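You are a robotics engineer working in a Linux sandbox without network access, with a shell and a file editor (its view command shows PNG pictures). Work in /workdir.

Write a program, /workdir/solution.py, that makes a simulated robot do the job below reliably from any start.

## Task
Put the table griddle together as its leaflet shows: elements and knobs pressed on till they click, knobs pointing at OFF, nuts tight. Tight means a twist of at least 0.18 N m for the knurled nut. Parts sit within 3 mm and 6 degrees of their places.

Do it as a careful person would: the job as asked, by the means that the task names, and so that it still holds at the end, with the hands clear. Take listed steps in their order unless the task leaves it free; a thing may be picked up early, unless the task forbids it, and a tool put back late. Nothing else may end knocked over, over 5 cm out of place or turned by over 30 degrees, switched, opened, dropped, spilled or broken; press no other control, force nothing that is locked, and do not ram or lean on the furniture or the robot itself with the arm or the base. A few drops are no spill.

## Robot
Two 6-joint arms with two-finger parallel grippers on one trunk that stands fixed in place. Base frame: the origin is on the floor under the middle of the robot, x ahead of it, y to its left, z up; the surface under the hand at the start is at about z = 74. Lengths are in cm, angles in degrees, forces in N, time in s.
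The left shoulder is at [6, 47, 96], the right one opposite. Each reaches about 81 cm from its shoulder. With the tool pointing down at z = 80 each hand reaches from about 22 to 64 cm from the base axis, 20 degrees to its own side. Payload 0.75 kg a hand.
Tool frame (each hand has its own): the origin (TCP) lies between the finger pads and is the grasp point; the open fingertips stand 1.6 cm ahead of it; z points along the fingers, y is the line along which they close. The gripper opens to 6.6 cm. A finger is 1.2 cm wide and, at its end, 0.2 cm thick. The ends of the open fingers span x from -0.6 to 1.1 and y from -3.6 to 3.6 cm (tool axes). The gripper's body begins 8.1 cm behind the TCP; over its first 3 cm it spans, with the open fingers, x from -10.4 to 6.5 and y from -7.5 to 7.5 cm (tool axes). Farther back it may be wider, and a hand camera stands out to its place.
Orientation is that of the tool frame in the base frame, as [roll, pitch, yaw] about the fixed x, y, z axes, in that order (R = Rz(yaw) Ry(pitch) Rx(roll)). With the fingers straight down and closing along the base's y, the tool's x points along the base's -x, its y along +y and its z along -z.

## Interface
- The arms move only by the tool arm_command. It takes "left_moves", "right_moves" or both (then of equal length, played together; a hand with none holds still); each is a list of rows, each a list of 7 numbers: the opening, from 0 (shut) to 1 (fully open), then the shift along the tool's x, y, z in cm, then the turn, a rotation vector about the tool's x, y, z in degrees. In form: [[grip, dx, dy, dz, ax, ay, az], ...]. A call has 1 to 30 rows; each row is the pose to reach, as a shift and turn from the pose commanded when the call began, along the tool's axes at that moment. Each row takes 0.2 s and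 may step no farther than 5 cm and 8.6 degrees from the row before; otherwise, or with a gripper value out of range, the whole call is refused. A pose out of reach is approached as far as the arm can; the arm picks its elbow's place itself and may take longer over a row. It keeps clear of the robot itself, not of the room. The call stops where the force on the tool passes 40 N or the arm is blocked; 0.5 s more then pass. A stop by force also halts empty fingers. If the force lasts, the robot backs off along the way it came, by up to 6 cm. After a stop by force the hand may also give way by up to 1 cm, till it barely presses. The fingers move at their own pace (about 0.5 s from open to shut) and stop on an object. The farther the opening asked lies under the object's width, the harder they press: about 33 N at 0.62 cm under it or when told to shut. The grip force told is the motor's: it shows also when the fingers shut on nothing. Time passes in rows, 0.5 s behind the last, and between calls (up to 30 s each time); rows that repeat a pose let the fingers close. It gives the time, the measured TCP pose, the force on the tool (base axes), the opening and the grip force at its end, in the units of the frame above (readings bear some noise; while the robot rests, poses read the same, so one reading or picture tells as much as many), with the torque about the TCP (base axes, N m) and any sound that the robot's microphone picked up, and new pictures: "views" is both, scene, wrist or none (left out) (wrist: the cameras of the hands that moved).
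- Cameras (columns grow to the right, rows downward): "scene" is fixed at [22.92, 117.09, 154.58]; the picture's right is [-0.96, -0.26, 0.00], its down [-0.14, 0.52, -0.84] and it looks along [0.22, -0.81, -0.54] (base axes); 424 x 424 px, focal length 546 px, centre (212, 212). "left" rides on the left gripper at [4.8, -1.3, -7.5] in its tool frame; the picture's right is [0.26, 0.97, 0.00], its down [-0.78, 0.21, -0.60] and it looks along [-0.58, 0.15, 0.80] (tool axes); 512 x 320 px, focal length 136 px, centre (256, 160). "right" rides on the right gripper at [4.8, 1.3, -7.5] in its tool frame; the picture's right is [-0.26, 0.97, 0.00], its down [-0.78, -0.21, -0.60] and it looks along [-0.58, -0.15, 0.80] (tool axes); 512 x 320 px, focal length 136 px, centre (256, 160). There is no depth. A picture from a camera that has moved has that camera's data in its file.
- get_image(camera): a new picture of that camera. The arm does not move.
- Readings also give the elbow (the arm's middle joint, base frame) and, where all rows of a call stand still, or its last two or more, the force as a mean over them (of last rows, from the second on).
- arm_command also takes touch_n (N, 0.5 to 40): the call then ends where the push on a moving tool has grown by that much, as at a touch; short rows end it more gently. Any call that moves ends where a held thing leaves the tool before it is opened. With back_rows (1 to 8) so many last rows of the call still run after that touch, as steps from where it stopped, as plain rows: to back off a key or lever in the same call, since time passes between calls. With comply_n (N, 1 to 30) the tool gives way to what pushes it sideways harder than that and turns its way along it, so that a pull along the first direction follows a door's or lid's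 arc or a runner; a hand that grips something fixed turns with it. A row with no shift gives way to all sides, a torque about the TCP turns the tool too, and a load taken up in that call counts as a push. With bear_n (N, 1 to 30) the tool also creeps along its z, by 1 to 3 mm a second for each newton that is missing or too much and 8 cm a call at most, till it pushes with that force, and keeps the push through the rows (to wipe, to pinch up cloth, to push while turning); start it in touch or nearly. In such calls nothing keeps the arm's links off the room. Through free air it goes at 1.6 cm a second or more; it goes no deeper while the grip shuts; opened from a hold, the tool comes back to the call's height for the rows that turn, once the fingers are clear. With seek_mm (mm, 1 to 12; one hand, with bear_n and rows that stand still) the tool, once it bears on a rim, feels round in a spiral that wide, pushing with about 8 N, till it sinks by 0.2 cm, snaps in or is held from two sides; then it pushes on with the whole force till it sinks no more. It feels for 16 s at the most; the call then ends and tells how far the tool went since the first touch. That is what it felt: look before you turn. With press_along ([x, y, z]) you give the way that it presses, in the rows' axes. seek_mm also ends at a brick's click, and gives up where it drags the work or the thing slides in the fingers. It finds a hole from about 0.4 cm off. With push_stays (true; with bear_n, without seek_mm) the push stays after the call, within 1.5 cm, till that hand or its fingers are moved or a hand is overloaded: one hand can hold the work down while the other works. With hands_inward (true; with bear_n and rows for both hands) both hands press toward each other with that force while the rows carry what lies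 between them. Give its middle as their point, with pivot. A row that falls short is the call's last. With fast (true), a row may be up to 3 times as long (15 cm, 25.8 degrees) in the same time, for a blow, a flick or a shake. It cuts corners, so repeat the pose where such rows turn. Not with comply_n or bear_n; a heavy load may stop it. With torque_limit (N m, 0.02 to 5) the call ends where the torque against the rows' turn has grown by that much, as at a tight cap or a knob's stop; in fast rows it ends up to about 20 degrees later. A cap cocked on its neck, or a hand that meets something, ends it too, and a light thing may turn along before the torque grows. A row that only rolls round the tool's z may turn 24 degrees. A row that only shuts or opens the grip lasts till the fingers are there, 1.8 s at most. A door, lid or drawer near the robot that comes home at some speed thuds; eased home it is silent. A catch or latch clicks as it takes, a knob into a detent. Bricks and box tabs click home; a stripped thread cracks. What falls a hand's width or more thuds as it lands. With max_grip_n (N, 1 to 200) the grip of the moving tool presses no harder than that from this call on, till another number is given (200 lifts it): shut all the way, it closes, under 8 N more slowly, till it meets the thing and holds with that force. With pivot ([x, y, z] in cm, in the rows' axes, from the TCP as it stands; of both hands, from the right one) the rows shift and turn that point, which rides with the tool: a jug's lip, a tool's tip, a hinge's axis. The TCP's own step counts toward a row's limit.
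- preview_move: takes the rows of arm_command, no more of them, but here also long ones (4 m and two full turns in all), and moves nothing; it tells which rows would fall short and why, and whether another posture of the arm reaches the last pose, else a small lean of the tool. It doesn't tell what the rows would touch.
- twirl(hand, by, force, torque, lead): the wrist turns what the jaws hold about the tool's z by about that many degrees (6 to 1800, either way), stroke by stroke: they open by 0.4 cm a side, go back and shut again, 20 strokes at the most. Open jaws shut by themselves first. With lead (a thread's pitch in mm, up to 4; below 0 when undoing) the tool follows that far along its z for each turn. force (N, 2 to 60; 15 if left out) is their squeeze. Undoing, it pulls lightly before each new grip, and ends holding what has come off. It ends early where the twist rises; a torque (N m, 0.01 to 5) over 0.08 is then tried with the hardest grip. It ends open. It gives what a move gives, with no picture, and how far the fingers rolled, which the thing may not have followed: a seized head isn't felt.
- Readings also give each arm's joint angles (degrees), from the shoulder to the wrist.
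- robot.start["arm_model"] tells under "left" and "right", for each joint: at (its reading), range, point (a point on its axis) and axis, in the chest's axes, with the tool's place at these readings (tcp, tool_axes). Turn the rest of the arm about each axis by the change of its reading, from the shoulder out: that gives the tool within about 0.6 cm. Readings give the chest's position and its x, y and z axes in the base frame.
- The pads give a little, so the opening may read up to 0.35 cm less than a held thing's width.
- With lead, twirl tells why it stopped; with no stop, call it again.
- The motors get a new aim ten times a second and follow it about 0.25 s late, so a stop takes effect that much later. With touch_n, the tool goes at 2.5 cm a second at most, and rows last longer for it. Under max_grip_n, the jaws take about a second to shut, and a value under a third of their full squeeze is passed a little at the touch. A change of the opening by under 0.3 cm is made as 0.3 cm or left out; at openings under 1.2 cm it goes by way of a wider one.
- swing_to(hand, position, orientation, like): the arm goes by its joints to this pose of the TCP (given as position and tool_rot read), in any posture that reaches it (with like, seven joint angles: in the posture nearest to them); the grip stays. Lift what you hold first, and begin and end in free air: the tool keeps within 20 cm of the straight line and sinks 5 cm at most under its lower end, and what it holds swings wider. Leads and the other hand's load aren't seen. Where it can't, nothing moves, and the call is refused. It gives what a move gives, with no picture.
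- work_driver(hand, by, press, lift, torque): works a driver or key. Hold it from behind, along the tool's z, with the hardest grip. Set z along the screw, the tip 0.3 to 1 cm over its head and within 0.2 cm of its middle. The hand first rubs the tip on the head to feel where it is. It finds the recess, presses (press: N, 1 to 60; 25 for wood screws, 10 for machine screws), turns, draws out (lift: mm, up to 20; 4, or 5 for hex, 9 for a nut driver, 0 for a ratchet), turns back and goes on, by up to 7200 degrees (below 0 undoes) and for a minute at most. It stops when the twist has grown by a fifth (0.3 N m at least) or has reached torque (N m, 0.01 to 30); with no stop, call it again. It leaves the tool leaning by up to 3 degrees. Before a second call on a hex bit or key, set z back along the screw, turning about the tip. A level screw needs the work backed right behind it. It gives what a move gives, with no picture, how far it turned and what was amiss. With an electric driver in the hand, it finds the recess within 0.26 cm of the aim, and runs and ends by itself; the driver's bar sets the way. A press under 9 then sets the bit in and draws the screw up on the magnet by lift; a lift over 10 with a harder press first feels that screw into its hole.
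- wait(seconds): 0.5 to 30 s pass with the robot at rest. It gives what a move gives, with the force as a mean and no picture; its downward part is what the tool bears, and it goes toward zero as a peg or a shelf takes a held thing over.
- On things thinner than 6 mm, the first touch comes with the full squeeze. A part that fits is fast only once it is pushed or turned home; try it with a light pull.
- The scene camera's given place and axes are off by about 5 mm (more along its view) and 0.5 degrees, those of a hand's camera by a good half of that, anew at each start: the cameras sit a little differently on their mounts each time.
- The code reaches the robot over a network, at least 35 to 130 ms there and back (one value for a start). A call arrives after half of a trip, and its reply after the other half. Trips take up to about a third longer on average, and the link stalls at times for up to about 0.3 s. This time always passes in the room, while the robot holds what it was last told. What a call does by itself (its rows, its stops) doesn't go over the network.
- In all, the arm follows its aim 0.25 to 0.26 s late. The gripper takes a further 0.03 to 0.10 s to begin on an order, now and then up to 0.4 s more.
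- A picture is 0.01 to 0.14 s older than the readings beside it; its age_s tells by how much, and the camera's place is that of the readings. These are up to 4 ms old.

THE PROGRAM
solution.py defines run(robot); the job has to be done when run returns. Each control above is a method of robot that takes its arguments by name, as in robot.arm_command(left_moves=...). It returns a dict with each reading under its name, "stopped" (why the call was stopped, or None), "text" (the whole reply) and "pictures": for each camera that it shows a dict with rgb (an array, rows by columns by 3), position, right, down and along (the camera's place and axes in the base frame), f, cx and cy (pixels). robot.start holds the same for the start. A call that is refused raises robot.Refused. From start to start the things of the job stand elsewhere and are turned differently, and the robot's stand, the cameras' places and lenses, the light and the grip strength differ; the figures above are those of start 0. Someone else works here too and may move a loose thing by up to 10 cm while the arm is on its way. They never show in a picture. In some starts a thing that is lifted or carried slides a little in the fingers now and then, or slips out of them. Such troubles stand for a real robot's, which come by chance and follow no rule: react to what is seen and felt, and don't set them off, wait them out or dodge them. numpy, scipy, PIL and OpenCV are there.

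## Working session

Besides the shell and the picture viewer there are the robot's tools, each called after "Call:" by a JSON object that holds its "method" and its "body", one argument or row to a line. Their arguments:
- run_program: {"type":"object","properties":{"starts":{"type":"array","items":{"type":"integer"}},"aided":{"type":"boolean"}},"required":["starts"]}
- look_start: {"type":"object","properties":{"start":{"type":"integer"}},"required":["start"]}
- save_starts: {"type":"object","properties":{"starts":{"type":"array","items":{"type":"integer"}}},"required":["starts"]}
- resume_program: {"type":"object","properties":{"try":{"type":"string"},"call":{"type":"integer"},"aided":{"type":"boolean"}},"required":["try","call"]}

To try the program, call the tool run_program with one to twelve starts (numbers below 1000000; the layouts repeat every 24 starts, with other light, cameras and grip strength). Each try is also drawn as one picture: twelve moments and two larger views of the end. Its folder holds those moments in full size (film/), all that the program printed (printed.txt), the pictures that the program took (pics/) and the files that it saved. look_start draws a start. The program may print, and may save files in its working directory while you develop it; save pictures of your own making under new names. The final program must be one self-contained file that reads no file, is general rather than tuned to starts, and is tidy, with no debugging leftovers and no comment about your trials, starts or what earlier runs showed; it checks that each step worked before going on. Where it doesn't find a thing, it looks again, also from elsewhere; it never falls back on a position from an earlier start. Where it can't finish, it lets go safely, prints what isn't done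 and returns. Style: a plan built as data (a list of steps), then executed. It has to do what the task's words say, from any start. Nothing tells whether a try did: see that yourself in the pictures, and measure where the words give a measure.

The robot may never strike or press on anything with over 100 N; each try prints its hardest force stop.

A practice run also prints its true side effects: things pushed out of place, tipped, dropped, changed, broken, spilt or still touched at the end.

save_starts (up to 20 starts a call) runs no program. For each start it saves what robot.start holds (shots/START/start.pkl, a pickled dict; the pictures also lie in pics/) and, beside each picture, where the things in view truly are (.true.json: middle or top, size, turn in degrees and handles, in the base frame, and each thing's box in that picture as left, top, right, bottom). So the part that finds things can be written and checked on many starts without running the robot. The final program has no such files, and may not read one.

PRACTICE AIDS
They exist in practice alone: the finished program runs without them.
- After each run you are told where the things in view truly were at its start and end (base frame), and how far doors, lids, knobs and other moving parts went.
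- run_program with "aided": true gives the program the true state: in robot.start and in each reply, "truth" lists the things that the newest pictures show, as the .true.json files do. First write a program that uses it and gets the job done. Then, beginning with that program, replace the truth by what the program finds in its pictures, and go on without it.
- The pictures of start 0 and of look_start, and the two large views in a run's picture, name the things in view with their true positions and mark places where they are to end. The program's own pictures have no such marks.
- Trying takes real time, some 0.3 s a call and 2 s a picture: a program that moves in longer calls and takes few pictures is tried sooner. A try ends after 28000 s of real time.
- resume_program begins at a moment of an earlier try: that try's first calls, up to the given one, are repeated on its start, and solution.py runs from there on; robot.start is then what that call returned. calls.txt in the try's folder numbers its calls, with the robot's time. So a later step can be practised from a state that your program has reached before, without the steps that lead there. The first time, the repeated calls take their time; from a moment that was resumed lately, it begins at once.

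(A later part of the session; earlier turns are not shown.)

```bash
cd /workdir/dev && ls . src w && wc -l src/*.py && cat build.py && cat src/a_geometry.py src/f_arm.py
```

```text
.:
ba0.py
base0.py
basefit.py
bf0.pkl
bf1.pkl
bf2.pkl
bf2.py
bf3.py
build.py
cams0.pkl
cams1.pkl
data.py
det.py
det2.py
det3.py
det4.py
det_24.pkl
det_6.pkl
e.py
ed.py
err1.py
err2.py
fing.pkl
fing.py
fing2.pkl
fing2.py
fr1.py
fr2.py
fr3.py
gba.py
kin0.py
lag.npy
lagfit.py
lg.sh
lib.py
mkworlds.py
o1
o2
parts2.py
parts_ba.py
pba.py
plantest.py
pt.sh
rack_ba.py
rec.py
refit.py
show.py
src
t.py
w
x_block.py
x_body.py
x_dith.py
x_fix.py
x_nut.py
x_s.py
x_servo.py
x_stair.py
x_survey.py

src:
a_geometry.py
b_shape.py
c_hand.py
c_parts.py
d_vision.py
e_kinematics.py
f_arm.py
g_kinds.py
h_world.py
i_planner.py
j_survey.py
k_skills.py
l_fitter.py
m_plan.py

w:
1.pkl
10.pkl
11.pkl
12.pkl
13.pkl
14.pkl
15.pkl
16.pkl
17.pkl
2.pkl
24.pkl
3.pkl
4.pkl
5.pkl
6.pkl
7.pkl
8.pkl
9.pkl
    98 src/a_geometry.py
   110 src/b_shape.py
    65 src/c_hand.py
   158 src/c_parts.py
   322 src/d_vision.py
   112 src/e_kinematics.py
   198 src/f_arm.py
   101 src/g_kinds.py
   141 src/h_world.py
   162 src/i_planner.py
   189 src/j_survey.py
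   160 src/k_skills.py
   248 src/l_fitter.py
    41 src/m_plan.py
  2105 total
"""build.py: dev build with logging; build.py final: tidy build; build.py x.py: dev build + experiment"""
import sys,glob,re
src='\n\n'.join(open(f).read() for f in sorted(glob.glob('/workdir/dev/src/[a-z]_*.py')))
if sys.argv[1:]==['final']: src=''.join(l for l in src.splitlines(True) if not l.rstrip().endswith('#D'))
else: src+='\n\n'+open('/workdir/dev/rec.py').read()+''.join('\n'+(open(a).read() if a.endswith('.py') else a+'\n') for a in sys.argv[1:])
compile(src,'s','exec');open('/workdir/solution.py','w').write(src);print(src.count('\n'),'lines')
import itertools
from dataclasses import dataclass, field

import cv2
import numpy as np
from scipy.spatial.transform import Rotation

cv2.setNumThreads(1)

# --------------------------------------------------------------------------------------
# Geometry. Poses are 4x4 matrices, lengths are in cm and angles in degrees.
# --------------------------------------------------------------------------------------

RAD = np.pi / 180
UP, LEVEL = np.array([0.0, 0.0, 1.0]), np.array([1.0, 1.0, 0.0])


def unit(v):
    v = np.asarray(v, float)
    return v / (np.linalg.norm(v, axis=-1, keepdims=True) + 1e-12)


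def norm(v):
    return float(np.linalg.norm(v))


def wrap(angle, period=360.0):
    return (angle + period / 2) % period - period / 2


def shift(x=0.0, y=0.0, z=0.0):
    pose = np.eye(4)
    pose[:3, 3] = x, y, z
    return pose


def turn(x=0.0, y=0.0, z=0.0):
    """The pose that turns by a rotation vector."""
    pose = np.eye(4)
    pose[:3, :3] = cv2.Rodrigues(np.array([x, y, z], float) * RAD)[0]
    return pose


def flat_pose(x, y, z, yaw):
    return shift(x, y, z) @ turn(z=yaw)


def raised(pose, height):
    return shift(z=height) @ pose


def inverse(pose):
    out = np.eye(4)
    out[:3, :3] = pose[:3, :3].T
    out[:3, 3] = -pose[:3, :3].T @ pose[:3, 3]
    return out


def from_twist(twist):
    """The pose for a shift and a rotation vector, given as six numbers."""
    pose = turn(*twist[3:])
    pose[:3, 3] = twist[:3]
    return pose


def to_twist(pose):
    return np.r_[pose[:3, 3], Rotation.from_matrix(pose[:3, :3]).as_rotvec(degrees=True)]


def carry(pose, points):
    """Points given in a pose's own frame, in the frame that the pose is given in."""
    return np.asarray(points, float) @ pose[:3, :3].T + pose[:3, 3]


def yaw_of(pose):
    return np.arctan2(pose[1, 0] - pose[0, 1], pose[0, 0] + pose[1, 1]) / RAD


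def tilt_of(pose):
    return np.arccos(np.clip(pose[2, 2], -1, 1)) / RAD


def adjoint(pose):
    """Maps a small twist in a pose's own frame to the frame that the pose is given in."""
    rot, out = pose[:3, :3], np.zeros((6, 6))
    out[:3, :3] = out[3:, 3:] = rot
    out[:3, 3:] = np.cross(pose[:3, 3], rot.T).T * RAD
    return out


def spread(*sigmas):
    return np.diag(np.square(np.array(sigmas, float)))


def moved_spread(pose, covariance):
    """The covariance of a twist in a pose's own frame, in the frame that it is given in."""
    mapping = adjoint(pose)
    return mapping @ covariance @ mapping.T
# --------------------------------------------------------------------------------------
# The arms. Poses are where the tool truly is; aims are the joint angles it is told.
# --------------------------------------------------------------------------------------

ROW_CM, ROW_DEGREES, ROWS_PER_CALL = 4.8, 8.3, 30
STIFFNESS = np.array([105.0, 460.0, 395.0, 135.0, 80.0, 18.0])  # N cm for each degree

# Friction leaves each joint about this far from its aim after it moved up or down its range.
LAGS = np.array([(-0.13, 0.4, 0.2, -0.12, -0.16, -0.13), (0.13, 1.9, 0.7, 0.17, 0.36, 0.13)])
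RUN_UP = np.array([0.3, 0.0, 0.6, 0.4, 0.3, 0.4])


class Trouble(Exception):
    """A step did not work out as planned."""


class Lost(Trouble):
    """A thing was looked for everywhere in vain."""


class Arm:
    def __init__(self, robot, hand):
        self.robot, self.hand = robot, hand
        self.side = 1 if hand == "left" else -1
        self.lags = LAGS.copy()
        self.opening = OPEN
        self.load = self.held = self.gripped = self.origin = None
        self.clicks = 0
        self.read(robot.start)
        self.aim, self.aim_known = self.joints, False
        picture = Picture(robot.start["pictures"][hand])
        self.known = Calibration(hand, inverse(tool_pose(hand, self.joints)) @ picture.pose)

    def read(self, reply):
        pose = shift(*reply[self.hand + "_position"])
        pose[:3, :3] = Rotation.from_euler("xyz", reply[self.hand + "_tool_rot"], True).as_matrix()
        self.joints = joints_for(self.hand, pose)
        self.width = reply[self.hand + "_grip_width"]
        self.clicks += "snap" in reply["text"] or "click" in reply["text"]
        self.force = np.array(reply[self.hand + "_contact_force"])  #D

    @property
    def pose(self):
        return tool_pose(self.hand, self.joints + self.known.offsets)

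    def joints_at(self, poses):
        return joints_for(self.hand, poses) - self.known.offsets

    def margin(self, poses):
        return joint_margin(self.joints_at(poses))

    def picture(self, masked=True):
        picture = Picture(self.robot.get_image(camera=self.hand)["pictures"][self.hand])
        picture.hand, picture.joints = self.hand, self.joints
        picture.pose = self.known.camera(self.joints)
        if masked:
            picture.covered = finger_mask(picture, self.known.mount, self.width)
        picture.n = self.robot._n  #D
        return picture

    def lose_aim(self):
        """Rows count from the last aim. After a stop, that is only known roughly."""
        self.aim = np.clip(self.joints - self.lags.mean(axis=0), JOINT_LOW, JOINT_HIGH)
        self.aim_known = False

    def fix_aim(self):
        """In free air, sets the aim anew."""
        if not self.aim_known:
            pose = tool_pose(self.hand, self.aim)
            like = np.insert(self.aim * (-self.side, 1, 1, -self.side, 1, -self.side), 2, 0)
            angles = Rotation.from_matrix(pose[:3, :3]).as_euler("xyz", degrees=True)
            self.read(self.robot.swing_to(hand=self.hand, position=pose[:3, 3].tolist(),
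                                          orientation=angles.tolist(), like=like.tolist()))
            self.aim_known = True

    def line(self, start, end, speed):
        """Joint readings, a row apart, that take the tool straight from one to another."""
        first, last = tool_pose(self.hand, start), tool_pose(self.hand, end)
        swing = norm((jacobian(self.hand, (start + end) / 2) @ (end - start))[3:])
        rows = int(max(norm((last - first)[:3, 3]) / (0.2 * speed), swing / 7.5)) + 1
        steps = np.r_[0.4, np.ones(rows - 1), 0.5, 0.15] if rows > 2 else np.ones(rows)
        path = []
        for part in np.cumsum(steps) / steps.sum():
            between = start + part * (end - start)
            pose = tool_pose(self.hand, between)
            pose[:3, 3] = (first + part * (last - first))[:3, 3]
            joints = between + wrap(joints_for(self.hand, pose) - between)
            path.append(np.clip(joints, JOINT_LOW, JOINT_HIGH))
        return path

    def aims_for(self, path, least=0.02):
        """The aims that draw the joints along a path in spite of their friction."""
        aims, aim, reached = [], self.aim, self.joints
        for joints in path:
            moves = np.abs(joints - reached) > least
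            aim = np.where(moves, joints - np.where(joints > reached, *self.lags), aim)
            reached = np.where(moves, joints, reached)
            aims.append(aim)
        return aims

    def track(self, *poses, speed=20.0):
        """The aims that go straight from pose to pose through free air."""
        path = [self.joints]
        for pose in poses:
            path += self.line(path[-1], self.joints_at(pose), speed)
        return self.aims_for(path[1:] + path[-1:])

    def move(self, *poses, speed=20.0, opening=None):
        self.play(self.track(*poses, speed=speed), opening)

    def play(self, aims, opening=None):
        if opening is not None:
            self.opening = min(opening, OPEN)
        play_together({self: aims})

    def grip(self, opening):
        self.play([self.aim] * 2, opening)

    def slopes(self, point):
        """How a point of the tool shifts, and the tool turns, for one degree of each joint."""
        slopes = adjoint(shift(*-point)) @ jacobian(self.hand, self.joints + self.known.offsets)
        return np.kron(np.eye(2), self.pose[:3, :3]) @ slopes

    def error(self, pose, point):
        """The shift of a point of the tool, and the turn, that would take it to a pose."""
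        now = self.pose
        return np.r_[carry(pose, point) - carry(now, point), to_twist(pose @ inverse(now))[3:]]

    def strain(self, force, point=BITE):
        """How far the aims must lie beyond the joints to put a force on a point of the tool."""
        return self.slopes(point)[:3].T @ force / RAD / STIFFNESS

    def downward(self, point):
        """The joint steps that lower a point of the tool by one cm while the elbow rests."""
        slopes = self.slopes(point) * np.c_[[1, 1, 1, 0.02, 0.02, 0.1]] * (1, 1, 0, 1, 1, 1)
        return -np.linalg.pinv(slopes, 1e-5)[:, 2]

    def approach(self, pose, point=BITE, clear=0.0, beyond=0.0):
        """Comes down on a pose precisely: every joint takes a run-up and slows down.

        Over the last clear cm the way is straight down. Beyond is for feeling what lies there.
        """
        goal, down = self.joints_at(pose), self.downward(point)
        ways = np.where(down < -0.02, -1, 1)
        path = [self.joints - down * max(clear + 0.6 + self.error(pose, point)[2], 0)]
        for left in (1, 1, 0.65, 0.4, 0.2, 0.07, 0):
            path.append(goal - down * (clear + 0.7 * left) - ways * RUN_UP * left)
        for left in np.linspace(1, 0, int(np.ceil((clear + beyond) / 0.22)) + 1)[1:]:
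            path.append(goal + down * (beyond - (clear + beyond) * left ** 1.4))
        self.play(self.aims_for(path, 1e-6))
        if not beyond:
            slot = (ways < 0) * 1, range(6)
            self.lags[slot] += 0.35 * np.clip(self.joints - self.aim - self.lags[slot], -0.6, 0.6)
        note(3, "approach", self.error(pose, point), "lag", self.joints - self.aim, "F", self.force)  #D

    def ramp(self, steps, rows):
        """Moves the aims on by some steps, evenly."""
        self.play(list(np.linspace(self.aim, self.aim + steps, rows + 1)[1:]))

    def bear(self, force, point=BITE):
        """Presses down with about this force on what the tool touches."""
        strain = self.strain(-force * UP, point)
        self.ramp(self.joints + strain - np.where(strain > 0, *self.lags) - self.aim, 4)

    def sway(self, force):
        """Leans to all sides in turn, and twists a little to and fro."""
        angles = np.arange(12) * np.pi / 3
        self.play([self.aim + self.strain(force * np.array([np.cos(angle), np.sin(angle), 0]))
                   + np.eye(6)[5] * 0.7 * force * np.sin(angle / 2) for angle in angles] + [self.aim])


def play_together(tracks):
    """Sends aims for one arm or both. Rows too long for one step are split."""
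    arms, rows = list(tracks), [np.array([arm.aim for arm in tracks])]
    for row in range(max(map(len, tracks.values()))):
        ahead = [np.clip([track[min(row, len(track) - 1)] for track in tracks.values()],
                         JOINT_LOW - 0.6, JOINT_HIGH + 0.6)]
        while ahead:
            steps = [to_twist(inverse(tool_pose(arm.hand, old)) @ tool_pose(arm.hand, new))
                     for arm, old, new in zip(arms, rows[-1], ahead[-1])]
            if all(norm(step[:3]) < ROW_CM and norm(step[3:]) < ROW_DEGREES for step in steps):
                rows.append(ahead.pop())
            else:
                ahead.append((rows[-1] + ahead[-1]) / 2)
    for first in range(1, len(rows), ROWS_PER_CALL):
        batch, moves = np.array(rows[first:first + ROWS_PER_CALL]), {}
        for arm, aims in zip(arms, np.swapaxes(batch, 0, 1)):
            back, grip = inverse(tool_pose(arm.hand, arm.aim)), arm.opening / OPEN
            moves[arm.hand + "_moves"] = [
                np.r_[grip, to_twist(back @ tool_pose(arm.hand, aim))].tolist() for aim in aims]
        reply = arms[0].robot.arm_command(**moves)
        for arm, aim in zip(arms, batch[-1]):
            arm.read(reply)
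            arm.aim = aim
            if reply["stopped"] or f"{arm.hand} hand out of reach" in reply["text"]:
                arm.lose_aim()
        if reply["stopped"]:
            raise Trouble(f"the arm stopped ({reply['stopped']})")
```

```bash
cd /workdir/dev && cat src/g_kinds.py src/h_world.py
```

```text
# --------------------------------------------------------------------------------------
# The kinds of things: how each is recognised, gripped and fitted.
# --------------------------------------------------------------------------------------

ANY = (-9, 9)


@dataclass
class Grip:
    """The tool's pose in a thing's frame. A skewed grip turns the thing square as it closes."""
    pose: np.ndarray
    width: float
    cost: float = 0.0
    skew: float = 0.0

    def square(self):
        point = carry(self.pose, BITE)
        return Grip(flat_pose(*point, -self.skew) @ shift(*-point) @ self.pose, self.width)

    @property
    def opening(self):
        angle = abs(self.skew) * RAD
        return min(self.width / np.cos(angle) + 2.2 * np.tan(angle) + 1.3, OPEN)


@dataclass(eq=False)
class Kind:
    shape: Shape
    period: float = 360.0       # the turn after which it looks the same; 0 if it is round
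    sure: float = 0.55          # a fit of this quality leaves no doubt
    tints: tuple = (ANY,) * 3   # the ranges of its tint
    bites: tuple = ()           # x, y, height of the fingertips, yaw, width, cost
    lean: float = 48.0          # how far the tool may lean in a grip
    entry: float = 0.0          # how far above its seat it first meets the base
    play: float = 0.08          # how far off it may be and still go in
    drop: float = 0.0           # how far above its seat the fingers have to let go
    fixing: str = "lay"         # lay, click or screw
    bulk: float = 1.0           # how hard it is to find a spot to set it down

    def yaws(self):
        return np.arange(0, 360, self.period or 20)

    def grips(self, skews=(0,)):
        grips, tips = [], np.array([(-0.4, 0, TIP), (0.9, 0, TIP)])
        for (x, y, height, yaw, width, cost), side, lean, skew in itertools.product(
                self.bites, (0, 180) if self.period else self.yaws(),
                np.arange(-self.lean, self.lean + 1, 6), skews if self.period else (0,)):
            bite = BITE * (0.2 if self.fixing == "screw" else 1, 1, 1)
            pose = flat_pose(x, y, 0, yaw + side + skew) @ turn(y=lean) @ DOWN @ shift(*-bite)
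            pose = raised(pose, height - carry(pose, tips)[:, 2].min())
            grips.append(Grip(pose, width, cost + (lean / 24) ** 2 + abs(skew) / 6, skew))
        return grips


def rest_shape():
    shape = slab_shape(3.5, 0.7, 1.17, step=0.2)
    shape.samples[shape.samples[:, 2] > 1.16, 7] = LIT
    return shape


def plate_kind(ribbed):
    return Kind(plate_shape(ribbed), 360, 0.58, ((-9, -0.1), ANY, ANY),
                [(0, -5.69, 0.95, 0, 0.6, 0)], 42, DECK - LEDGE, bulk=6)


def guard_kind(half):
    return Kind(guard_shape(half), 180, 0.5, lean=36, entry=DECK - GROOVE, play=0.06, bulk=20,
                bites=[(x, 0, 4.6, 0, 0.27, abs(x) / 4) for x in (0, -3, 3)])


KINDS = {
    "base": Kind(base_shape()),
    "leaflet": Kind(leaflet_shape(), bulk=20),
    "rack": Kind(rack_shape(), 360, 0.47, bulk=20),
    "flat plate": plate_kind(False),
    "ribbed plate": plate_kind(True),
    "heating element": Kind(element_shape(), 360, 0.62, ((-9, 0), ANY, ANY),
                            [(0, 0.1, 0.45, 90, 3.6, 0)], 42, 0.65, 0.06, fixing="click", bulk=6),
    "side handle": Kind(slab_shape(1.7, 4.8, 1.4, DARK, (-3.2, 0, 3.2)), 180, 0.56,
                        ((-9, -0.2), (0.12, 9), ANY),
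                        [(0, y, 0.75, 90, 3.4, abs(y)) for y in (0, -2.5, 2.5)], 48, 2.5, 0.06, 0.7),
    "grease cup": Kind(cup_shape(), 180, 0.56, ((-9, -0.2), ANY, ANY),
                       [(0, 0, 1.75, 0, 3.4, 0), (0, 0, 1.75, 90, 5.2, 0.5)], 42, DECK - WELL),
    "pin block": Kind(slab_shape(1.38, 3.2, 2.1, EITHER, (-2, 2), DARK), 180, 0.6,
                      ((-0.4, 0.5), (0.1, 9), (0.15, 9)),
                      [(0, y, 0.9, 90, 2.76, abs(y) / 2) for y in (0, -1.5, 1.5)]),
    "ceramic rest": Kind(rest_shape(), 180, 0.6, ((0.12, 9), (-0.12, 0.12), (-0.15, 0.15)),
                         [(x, 0, 0.55, 0, 1.4, abs(x) / 2) for x in (0, -2, 2)], 48, 0.6, 0.12, 0.1, bulk=1.5),
    "knob": Kind(knob_shape(), 360, 0.53, ((-9, -0.3), ANY, ANY),
                 [(0, 0, 1.2, 90, 0.9, 0), (0, 0, 1.2, 0, 3.13, 0.7)], 42, 0.9, 0.06, fixing="click"),
    "lock pin": Kind(pin_shape(), 0, 0.54, (ANY, ANY, (0.2, 9)),
                     [(0, 0, 1.95, 0, 1.56, 0)], 48, 1.6),
    "knurled nut": Kind(nut_shape(), 0, 0.52, (ANY, (-0.2, 0.2), (-0.25, 0.25)),
                        [(0, 0, 0.35, 0, 2.54, 0)], 48, 1.1, 0.06, fixing="screw"),
    "short guard": guard_kind(6.0),
    "long guard": guard_kind(12.5),
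}

# What the table holds besides the base and the guards in their rack; one plate is ribbed.
INVENTORY = {"rack": 1, "flat plate": 2, "heating element": 2, "side handle": 2, "grease cup": 1,
             "pin block": 1, "ceramic rest": 2, "knob": 3, "lock pin": 2, "knurled nut": 2}
# --------------------------------------------------------------------------------------
# What is known about the table and the things on it.
# --------------------------------------------------------------------------------------


@dataclass(eq=False)
class Thing:
    name: str
    pose: np.ndarray
    seat: np.ndarray = None     # its pose in the base's frame, once it is fitted
    home: np.ndarray = None     # where it stood before it was moved out of the way
    level: float = TABLE        # the height of what it stands on, if it stands upright

    @property
    def kind(self):
        return KINDS[self.name]

    @property
    def resting_pose(self):
        if self.level is None:
            return self.pose
        return flat_pose(*self.pose[:2, 3], self.level, yaw_of(self.pose))

    def covers(self, points, margin):
        """Whether points lie over the thing's outline, grown by a margin."""
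        outline = self.kind.shape.samples[:, :2]
        inside = carry(inverse(self.pose), points)[..., :2]
        return ((inside > outline.min(axis=0) - margin)
                & (inside < outline.max(axis=0) + margin)).all(axis=-1)


class Relief:
    """The height of everything on the table, shrunk or grown sideways by several margins."""
    CELL, LOW, SIZE = 0.25, np.array([0.0, -80.0]), (420, 640)

    def __init__(self, things):
        heights = np.full(self.SIZE, TABLE, np.float32)
        hulls = [carry(thing.pose, hull) for thing in things for hull in thing.kind.shape.hulls()]
        for hull in sorted(hulls, key=lambda hull: hull[:, 2].max()):
            cells = np.round((hull[:, :2] - self.LOW) / self.CELL)[:, ::-1].astype(np.int32)
            cv2.fillConvexPoly(heights, cv2.convexHull(cells), hull[:, 2].max())
        self.maps = {0: heights}

    def depth(self, poses, points, margin):
        """How far the lowest of some points, carried by each pose, lies under the relief."""
        if margin not in self.maps:
            size = 2 * round(abs(margin) / self.CELL) + 1
            disc = cv2.getStructuringElement(cv2.MORPH_ELLIPSE, (size, size))
            self.maps[margin] = (cv2.dilate if margin > 0 else cv2.erode)(self.maps[0], disc)
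        points = points @ np.swapaxes(poses[..., :3, :3], -1, -2) + poses[..., None, :3, 3]
        cells = np.round((points[..., :2] - self.LOW) / self.CELL).astype(int)
        cells = np.clip(cells, 0, np.array(self.SIZE) - 1)
        return (self.maps[margin][cells[..., 0], cells[..., 1]] - points[..., 2]).max(axis=-1)


class World:
    def __init__(self):
        self.things = []
        self.corner = None

    def named(self, name):
        return [thing for thing in self.things if thing.name == name]

    @property
    def base(self):
        return self.things[0]

    def put(self, thing, pose):
        """Notes where a thing is. What is fitted to the base goes along with it."""
        thing.pose = pose
        for other in self.things:
            if thing is self.base and other.seat is not None:
                other.pose = pose @ other.seat

    def relief(self, *without):
        return Relief([thing for thing in self.things if thing not in without])

    def in_work_area(self, points, margin):
        """Whether points are over the part of the table that belongs to this job."""
        x, y, _ = np.moveaxis(carry(inverse(self.corner), points), -1, 0)
        right = max([rack.pose[1, 3] - 6 for rack in self.named("rack")], default=-99)
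        return (x > margin) & (x < 60) & (y < -margin) & (points[..., 1] > right + margin)

    def fit(self, picture, thing, doubt, pose=None):
        """Fits a thing to a picture, near the given pose or where it was last seen."""
        back = inverse(picture.pose)
        others = [(other.kind.shape, back @ other.pose) for other in self.things
                  if other is not thing and other.name != "leaflet"]
        pose = thing.pose if pose is None else pose
        shaded = thing.level is None or self.base.covers(pose[:3, 3], 2.0)
        return locate(picture, thing.kind.shape, back @ pose, doubt, others, shaded)

    def judge(self, pictures, thing):
        """Refines a guess in the two pictures that show it best; returns the mean quality."""
        kind = thing.kind
        points = carry(thing.pose, kind.shape.samples[::len(kind.shape.samples) // 30, :3])
        pictures = sorted(pictures, key=lambda p: -np.mean(TopView.sharpness(p, points) ** 0.25))[:2]
        large = thing.name in ("flat plate", "ribbed plate", "rack")
        doubt = spread(0.35, 0.35, 0.1, 0.2, 0.2, 4 if large else 10 if kind.period else 0.1)
        step = 90 if "plate" in thing.name else 180 if thing.name in ("knob", "rack") else 360
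        low, high = np.array(kind.tints).T
        tints = [tint(p, kind.shape, inverse(p.pose) @ thing.pose) for p in pictures]
        if not any(((low < value) & (value < high)).all() for value in tints):
            return 0.0
        options = [[self.fit(picture, thing, doubt, thing.pose @ turn(z=yaw)) for picture in pictures]
                   for yaw in range(0, 360, step)]
        fits = max(options, key=lambda fits: sum(fit.quality for fit in fits))
        best = np.argmax([fit.quality for fit in fits])
        thing.pose = pictures[best].pose @ fits[best].pose
        for picture in pictures:
            picture.forget()
        return np.mean([fit.quality for fit in fits])

    def candidates(self, view, name, count):
        """Things of a kind that a top view shows outside the known ones, with their quality."""
        kind, found = KINDS[name], []
        for pose, _ in itertools.islice(
                view.guesses(kind.shape, 90 if "plate" in name else kind.period), 300):
            sure = [thing for quality, thing in found if quality > kind.sure]
            if len(found) >= (count + 1 if len(sure) >= count else count + 6):
                break
            if self.in_work_area(carry(pose, kind.shape.samples[:, :3]), -0.7).all() and not any(
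                    thing.covers(pose[:3, 3], 0.5) for thing in self.things + sure):
                thing = Thing(name, pose)
                quality = self.judge(view.pictures, thing)
                if quality:
                    found.append((quality, thing))
        note(2, "candidates", name, [(round(float(q), 2), *t.pose[:2, 3].round(1).tolist()) for q, t in found])  #D
        return sorted(found, key=lambda entry: -entry[0])


def ribbing(pictures, plate):
    """How strongly a plate's face is striped at the pitch of the ribs."""
    x, y = np.meshgrid(np.arange(-48, 48) * 1.263 / 12, np.linspace(-3.5, 3.5, 12))
    points = carry(plate.pose, np.stack([x, y, np.full_like(x, 0.66)], axis=-1))
    strength = 0.0
    for picture in sorted(pictures, key=lambda p: -TopView.sharpness(p, points).min())[:3]:
        face = sample(picture.rgb, picture.project(carry(inverse(picture.pose), points)))
        spectrum = np.abs(np.fft.rfft(np.gradient(np.log(face.mean(axis=(0, 2)) + 8))))
        strength += spectrum[8] + spectrum[16]
    return strength
```

```bash
cd /workdir/dev && cat src/i_planner.py src/j_survey.py
```

```text
# --------------------------------------------------------------------------------------
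# Choosing arms, grips and places. Costs are infinite where something can't be done.
# --------------------------------------------------------------------------------------

SKEWS = (0, -14, 14, -28, 28, -42, 42)
HOP_COST, SLIDE_COST = 5.0, 5.0


@dataclass
class Choice:
    """A way to take a thing: straight to its goal, or first to a spot on the way."""
    cost: float = np.inf
    arm: Arm = None
    grip: Grip = None
    spot: np.ndarray = None


def reach_costs(arm, tools):
    farther = tools.copy()
    farther[..., :3, 3] += 0.4 * unit((tools[..., :3, 3] - SHOULDERS[arm.hand]) * LEVEL)
    joints = arm.joints_at(farther)
    margin = np.minimum(joint_margin(joints), arm.margin(raised(tools, 5)))
    near = (margin > 0) & (tools[..., 0, 3] - 12 * tools[..., 0, 2] < 32)
    margin[near] = np.minimum(margin[near], 12 * (trunk_gap(arm.hand, joints[near]) - 0.9))
    cost = 4 * np.exp(-np.abs(margin) / 5) + (joints[..., 5] / 220) ** 2
    return np.where(margin > 0, cost, np.inf)


def grip_costs(arm, poses, grips, relief=None, slack=None):
    """What each grip costs with the thing at each pose. Slack is how far the fingers open."""
    tools = np.asarray(poses)[:, None] @ np.array([grip.pose for grip in grips])
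    costs = reach_costs(arm, tools)
    openings = np.array([grip.opening if slack is None else grip.width + slack for grip in grips])
    for opening in set(openings) if relief else ():
        chosen, fingers = np.isfinite(costs) & (openings == opening), finger_points(opening)
        inside, near, close = (relief.depth(tools[chosen], fingers, margin) for margin in (-0.25, 0.25, 1.0))
        blocked = (inside > 0) | (relief.depth(tools[chosen], BODY_POINTS, 1.0) > -0.5)
        crowding = 4 * np.clip(near, 0, 2) + np.clip(close, 0, 2)
        costs[chosen] += np.where(blocked, np.inf, crowding * (1.0 if slack is None else 0.15))
    return costs


class Goal:
    """Where a thing is to go, and what each arm's grips cost there."""

    def __init__(self, arms, kind, pose, relief):
        self.relief, self.options = relief, {}
        self.poses = np.array([pose @ turn(z=yaw) for yaw in kind.yaws()])
        grips = [grip for grip in kind.grips() if kind.fixing != "screw" or grip.pose[2, 2] < -0.999]
        for arm in arms:
            costs = grip_costs(arm, raised(self.poses, kind.drop), grips, relief, 0.2).min(axis=0)
            costs += [grip.cost for grip in grips]
            best = [k for k in np.argsort(costs)[:40] if np.isfinite(costs[k])]
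            if best:
                self.options[arm] = [grips[k] for k in best], costs[best]

    def from_poses(self, poses, relief):
        """The best choice for taking the thing here from each of some poses."""
        choices = [Choice()] * len(poses)
        for arm, (grips, there) in self.options.items():
            for k, costs in enumerate(grip_costs(arm, poses, grips, relief) + there):
                if costs.min() < choices[k].cost:
                    choices[k] = Choice(costs.min(), arm, grips[costs.argmin()])
        return choices


def free_spots(world, thing, relief):
    """Poses at which a thing can be set down: on the table, or on the plates once both are in."""
    rng = np.random.default_rng(0)
    outline = thing.kind.shape.samples[::2, :3] * (1, 1, 0)
    spots = np.array([flat_pose(x, y, TABLE, rng.uniform(0, 360))
                      for x in np.arange(23, 72, 1.2) for y in np.arange(-56, 56, 1.2)])
    points = outline @ np.swapaxes(spots[:, :3, :3], 1, 2) + spots[:, None, :3, 3]
    spots = spots[world.in_work_area(points, 1.8).all(axis=1) & (relief.depth(spots, outline, 2.25) < 0.05)]
    if sum("plate" in other.name and other.seat is not None for other in world.things) == 2:
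        upper = np.array([world.base.pose @ flat_pose(x, y, DECK, rng.uniform(0, 360))
                          for x in np.arange(-10, 10.1, 0.5) for y in np.arange(-1, 6.1, 0.7)])
        spots = np.concatenate([spots, upper[relief.depth(upper, outline, 1.0) < 0.5]])
    return spots


def choose_hop(arms, world, thing, goal, ghosts=()):
    """The best way to set a thing down where it is easier to take on. Ghosts keep places free."""
    present = world.relief(thing)
    future = Relief([other for other in world.things if other is not thing] + list(ghosts))
    grips, best = thing.kind.grips(SKEWS), Choice()
    for arm in arms:
        here = grip_costs(arm, [thing.pose], grips, present)[0] + [grip.cost for grip in grips]
        usable = [k for k in np.argsort(here) if here[k] < here.min() + 8]
        usable = usable[:10] + usable[10::len(usable) // 40 + 1]
        spots = free_spots(world, thing, future)
        for relief in (None, future) if usable and len(spots) else ():
            onward = np.array([choice.cost for choice in goal.from_poses(spots, relief)])
            apart = np.linalg.norm(spots[:, :2, 3] - goal.poses[0, :2, 3], axis=1)
            way = np.linalg.norm(spots[:, :2, 3] - thing.pose[:2, 3], axis=1)
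            onward = np.minimum(onward, 30 + 0.3 * apart) + 0.015 * (way + apart)
            costs = grip_costs(arm, spots, [grips[k].square() for k in usable], relief)
            costs += here[usable] + onward[:, None]
            spot, grip = np.unravel_index(costs.argmin(), costs.shape)
            if relief and costs.min() + HOP_COST < best.cost:
                best = Choice(costs.min() + HOP_COST, arm, grips[usable[grip]], spots[spot])
            spots = spots[np.argsort(costs.min(axis=1))[:60]]
    return best


def slide_path(start, end, step=2.5):
    """Poses of the base on its way over the table; its ends move by a step at most."""
    swing, way = wrap(yaw_of(end) - yaw_of(start)), (end - start)[:2, 3]
    count = int((norm(way) + abs(swing) * RAD * 14) / step) + 1
    return [flat_pose(*(start[:2, 3] + part * way), start[2, 3], yaw_of(start) + part * swing)
            for part in np.linspace(0, 1, count + 1)[1:]]


def in_the_way(world, end):
    """The things that the base would hit, or leave no room to grip, on its way to a pose."""
    ghosts = [Thing("base", pose) for pose in slide_path(world.base.pose, end, 4)]
    body = np.array([(14.1, 9.85, 0), (17.55, 4.75, MIDDLE)])
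    found = []
    for thing in [thing for thing in world.things[1:] if thing.seat is None]:
        checks = [(ghost, thing.kind.shape.samples[::4, :3], 1.2) for ghost in ghosts]
        checks += [(ghosts[-1], [(x, y, 0)], 2.9) for x, y, *_ in thing.kind.bites[:1]]
        for ghost, points, margin in checks if norm((thing.pose - end)[:2, 3]) < 42 else ():
            x, y, _ = carry(inverse(ghost.pose) @ thing.pose, points).T[:, :, None]
            if ((np.abs(x) < body[:, 0] + margin) & (np.abs(y - body[:, 2]) < body[:, 1] + margin)).any():
                found.append(thing)
                break
    return found


def seat_costs(arms, world, poses, seats):
    """What it costs to bring parts to some seats, with the base at each of some poses."""
    costs = np.zeros(len(poses))
    for name, seat in seats:
        kind, by_arm = KINDS[name], []
        grips = [grip for grip in kind.grips() if grip.cost < (0.01 if kind.fixing == "screw" else 3.5)]
        grips = grips[::1 if kind.period else 3]
        for arm in arms:
            there = grip_costs(arm, poses @ seat, grips) + [grip.cost for grip in grips]
            away = min(norm((thing.pose[:3, 3] - SHOULDERS[arm.hand])[:2]) for thing in world.named(name))
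            by_arm.append(there.min(axis=1) + (away > 68) * kind.bulk * HOP_COST)
        costs += np.minimum(np.min(by_arm, axis=0), 200)
    return costs


def choose_work_pose(arms, world, seats, later):
    """Where the base should stand for some seats; if it can be, for the later ones too."""
    facing = 90 * np.sign(yaw_of(world.base.pose))
    poses = [flat_pose(x, y, TABLE, facing + yaw) for x in np.arange(33, 52, 1.2)
             for y in np.arange(-12, 9, 1.5) for yaw in range(-30, 31, 5)]
    corners = [(x, y, 0) for x in (-14.1, 14.1) for y in (-9.85, 9.85)]
    poses = np.array([world.base.pose] + [pose for pose in poses
                                          if world.in_work_area(carry(pose, corners), 0.5).all()])
    costs, then = (seat_costs(arms, world, poses, some) for some in (seats, later))
    costs += np.minimum(then, then.min() + SLIDE_COST)
    costs[1:] += SLIDE_COST
    best = costs[0], 0
    for k in np.argsort(costs):
        if costs[k] < best[0]:
            clearing = sum(0.6 * thing.kind.bulk ** 3 for thing in in_the_way(world, poses[k]))
            best = min(best, (costs[k] + clearing, k))
    note(1, "work pose", poses[best[1]][:2, 3], yaw_of(poses[best[1]]), best[0], costs[best[1]], costs.min(), costs[0])  #D
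    return poses[best[1]], poses[then.argmin() if later else best[1]]
# --------------------------------------------------------------------------------------
# Moving about and looking: calibrating the arms and finding the things.
# --------------------------------------------------------------------------------------

PEEP = 1.3  # the opening at which the fingers hide least
TABLE_VIEWS = ((32, 36), (44, 36), (56, 36), (68, 36), (77, 32), (64, 20), (50, 20), (37, 20), (32, 4))
# Shift of the target from the base's middle, distance, roll, lean outward and sideways.
BASE_VIEWS = ((-3, 3, 21, 40, 0, 0), (-3, 0, 19, 110, 20, 15), (-3, 5, 21, 40, 35, -15),
              (-4, 0, 19, -20, 10, 18), (-3, 4, 22, -70, 25, -12))


class Surveyor:
    def __init__(self, robot):
        self.robot, self.world = robot, World()
        self.arms = [Arm(robot, hand) for hand in HANDS]

    def other(self, arm):
        return self.arms[arm is self.arms[0]]

    def lift_needed(self, arm, poses, opening, gap):
        """How far poses must be raised for the hand and its load to clear everything by a gap."""
        points = [BODY_POINTS, finger_points(opening)]
        if arm.load:
            points.append(carry(arm.held, arm.load.kind.shape.samples[::3, :3]))
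        depth = self.world.relief(arm.load).depth(poses, np.vstack(points), 1.0 if gap < 1 else 2.0)
        return np.maximum(depth + gap, 0)

    def route(self, arm, pose, opening):
        """Poses that lead to a pose: up, across over everything in the way, and down."""
        start = arm.pose
        line = np.array([tool_pose(arm.hand, joints + arm.known.offsets)
                         for joints in arm.line(arm.joints, arm.joints_at(pose), 6)])
        lifts = self.lift_needed(arm, line, max(opening, arm.width), 1.8)
        if not lifts.any():
            return [pose]
        level = (line[:, 2, 3] + lifts)[lifts > 0].max()
        return [raised(end, max(level - end[2, 3], 0)) for end in (start, pose)] + [pose]

    def park(self, arm):
        pose = shift(30, 48 * arm.side, 98) @ DOWN
        if norm((arm.pose - pose)[:3, 3]) > 4:
            arm.move(*self.route(arm, pose, arm.opening))

    def travel(self, arm, pose, opening=None):
        """Takes a hand to a pose in free air, once the other hand is out of its way."""
        self.park(self.other(arm))
        opening = arm.opening if opening is None else opening
        arm.move(*self.route(arm, pose, opening), speed=14 if arm.load else 20, opening=opening)
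        arm.fix_aim()

    def view(self, arm, target, distance, roll=None, lean=0, aside=0):
        """A picture of a point, past the fingers; None if the arm can't get there."""
        bearing = np.arctan2(*(np.array(target) - SHOULDERS[arm.hand])[1::-1]) / RAD
        roll = -bearing - 15 * arm.side if roll is None else roll
        for angle in range(lean, 70, 3):
            pose = (flat_pose(*target, bearing) @ turn(x=aside) @ turn(y=-angle) @ turn(z=roll)
                    @ DOWN @ shift(-3.0, 0, 7.5 - distance))
            if arm.margin(pose) > 3:
                self.travel(arm, raised(pose, self.lift_needed(arm, pose, PEEP, 2.0)), PEEP)
                return arm.picture()
        return None

    def close_looks(self, point):
        """Two pictures of a point from nearby."""
        arm = min(self.arms, key=lambda arm: norm(point - SHOULDERS[arm.hand]))
        pictures = [self.view(arm, point, 15, roll, lean) for roll, lean in ((0, 0), (60, 20))]
        return [picture for picture in pictures if picture]

    def find_cameras(self):
        """Finds from the open fingers where each camera truly sits on its hand."""
        for arm in self.arms:
            arm.fix_aim()
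            pictures = [arm.picture(masked=False)]
            self.park(arm)
            pictures.append(arm.picture(masked=False))
            arm.move(flat_pose(44, 28 * arm.side, 94, -15 * arm.side) @ DOWN)
            pictures.append(arm.picture(masked=False))
            fits = [finger_fit(picture, arm.known.mount, arm.width, 1.2) for picture in pictures]
            note(1, "mount", [(round(f.quality, 2), inverse(f.pose)[:3, 3]) for f in fits])  #D
            arm.known.mount = inverse(max(fits, key=lambda fit: fit.quality).pose)

    def find_base(self):
        """Finds the base roughly, in the scene picture or else in the hands' pictures."""
        shape, found = KINDS["base"].shape, []
        for arm, x, y in [(None, 0, 0)] + [(arm, x, y * arm.side) for x, y in ((50, 8), (56, -4), (40, 16))
                                           for arm in self.arms]:
            if arm:
                picture = self.view(arm, (x, y, TABLE + DECK), 28)
            else:
                picture = Picture(self.robot.get_image(camera="scene")["pictures"]["scene"])
            guesses = TopView([picture], 0.6, (20, -50), (95, 50)).guesses(shape, 360)
            for (pose, _), yaw in itertools.product(itertools.islice(guesses, 2), (0, 180)):
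                fit = locate(picture, shape, inverse(picture.pose) @ pose @ turn(z=yaw),
                             spread(1, 1, 0.6, *[2 if arm else 0.5] * 2, 3))
                found.append((fit.quality, picture.pose @ fit.pose))
            quality, pose = max(found, key=lambda entry: entry[0])
            note(1, "base", quality, pose[:3, 3], yaw_of(pose))  #D
            if quality > 0.57:
                self.world.things = [Thing("base", flat_pose(*pose[:2, 3], TABLE, yaw_of(pose)))]
                return
        raise Trouble("the base was not found")

    def calibrate(self, pictures, landmarks, scale):
        """Corrects the joint readings so that all pictures agree on where the landmarks stand."""
        known, sightings = {arm.hand: arm.known for arm in self.arms}, []
        for picture in pictures:
            for number, thing in enumerate(landmarks):
                expected = inverse(picture.pose) @ thing.pose
                if (norm(expected[:3, 3]) < 42
                        and Outline(picture, thing.kind.shape, expected).share > (0.8 if number else 0.3)):
                    wrist = inverse(known[picture.hand].mount @ expected) @ shift(z=-10)
                    doubt = moved_spread(wrist, spread(0.9, 0.9, 0.6, 2.5, 2.5, 3)) * scale ** 2
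                    fit = self.world.fit(picture, thing, doubt)
                    if fit.quality > 0.55:
                        sightings.append((picture.hand, picture.joints, number, fit))
            picture.forget()
        poses = [flat_pose(*thing.pose[:2, 3], TABLE, yaw_of(thing.pose)) for thing in landmarks]
        misfits = calibrate(known, sightings, poses)
        for thing, pose in zip(landmarks, poses):
            self.world.put(thing, pose)
        for picture in pictures:
            picture.pose = known[picture.hand].camera(picture.joints)
        hands = [sighting[0] for sighting, misfit in zip(sightings, misfits) if misfit < 4]
        note(1, "calibrate", len(misfits), [hands.count(h) for h in HANDS], np.median(misfits), *[k.offsets for k in known.values()], poses[0][:2, 3], yaw_of(poses[0]))  #D
        return min(hands.count(hand) for hand in HANDS) >= 3

    def sweep(self, arm, roll=None):
        """Pictures of the table on one arm's side."""
        middle = self.world.base.pose[1, 3]
        pictures = [self.view(arm, (x, middle + y * arm.side, TABLE), 27, roll) for x, y in TABLE_VIEWS]
        return [picture for picture in pictures if picture]

    def find_surroundings(self, pictures):
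        world, view = self.world, TopView(pictures, 0.8, (10, -66), (100, 75))
        world.corner = next(view.guesses(table_shape(), 24))[0]
        stands = (pose for pose, _ in view.guesses(KINDS["leaflet"].shape, 24)
                  if pose[0, 3] > world.base.pose[0, 3] + 11 and abs(pose[1, 3] - world.base.pose[1, 3]) < 15)
        world.things += [Thing("leaflet", pose) for pose in itertools.islice(stands, 1)]
        note(1, "corner", world.corner[:2, 3], yaw_of(world.corner), "leaflet", (world.things[-1].pose - world.corner)[:2, 3], yaw_of(world.things[-1].pose))  #D

    def find(self, view, name, count):
        """Adds up to so many things of a kind. Doubtful ones are looked at from nearby."""
        found = []
        for quality, thing in self.world.candidates(view, name, count):
            if len(found) < count and not any(other.covers(thing.pose[:3, 3], 0) for other in found):
                if 0.28 < quality < thing.kind.sure:
                    quality = self.world.judge(self.close_looks(thing.pose[:3, 3]), thing)
                    note(1, "close look", name, quality, thing.pose[:2, 3])  #D
                if quality > thing.kind.sure:
                    found.append(thing)
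                    self.world.things.append(thing)
        return found

    def survey(self):
        """Calibrates the arms and finds all the parts."""
        world, pictures = self.world, []
        self.find_cameras()
        self.find_base()
        for arm in self.arms[::-1]:
            pictures += self.sweep(arm)
            for x, y, distance, roll, lean, aside in BASE_VIEWS:
                target = world.base.pose[:3, 3] + (x, y * arm.side, DECK)
                pictures.append(self.view(arm, target, distance, roll * arm.side, lean, aside * arm.side))
        pictures = [picture for picture in pictures if picture]
        if not [self.calibrate(pictures, [world.base], scale) for scale in (1.0, 0.25)][-1]:
            raise Trouble("the hands' cameras do not agree on where the base is")
        self.find_surroundings(pictures)
        for roll in (70, -70, None):
            view = TopView(pictures)
            for name, count in INVENTORY.items():
                if len(world.named(name)) < count:
                    self.find(view, name, count - len(world.named(name)))
            missing = [name for name, count in INVENTORY.items() if len(world.named(name)) < count]
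            if not missing or roll is None:
                break
            pictures += [picture for arm in self.arms for picture in self.sweep(arm, roll)]
        if missing:
            raise Trouble("not found: " + ", ".join(missing))
        note(1, "ribbing", [ribbing(pictures, plate) for plate in world.named("flat plate")])  #D
        max(world.named("flat plate"), key=lambda plate: ribbing(pictures, plate)).name = "ribbed plate"
        self.calibrate(pictures, [thing for thing in world.things if thing.name in (
            "base", "flat plate", "ribbed plate", "heating element", "side handle")], 0.2)
        for thing in world.things[1:]:
            if thing.name != "leaflet":
                world.judge(pictures, thing)
        rack = world.named("rack")[0].pose
        world.things += [Thing(name, rack @ shift(x, y, 0.6), level=TABLE + 0.6)
                         for name, x, y in RACK_SLOTS]
        keep("survey", things=[(t.name, t.pose) for t in world.things], corner=world.corner)  #D
```

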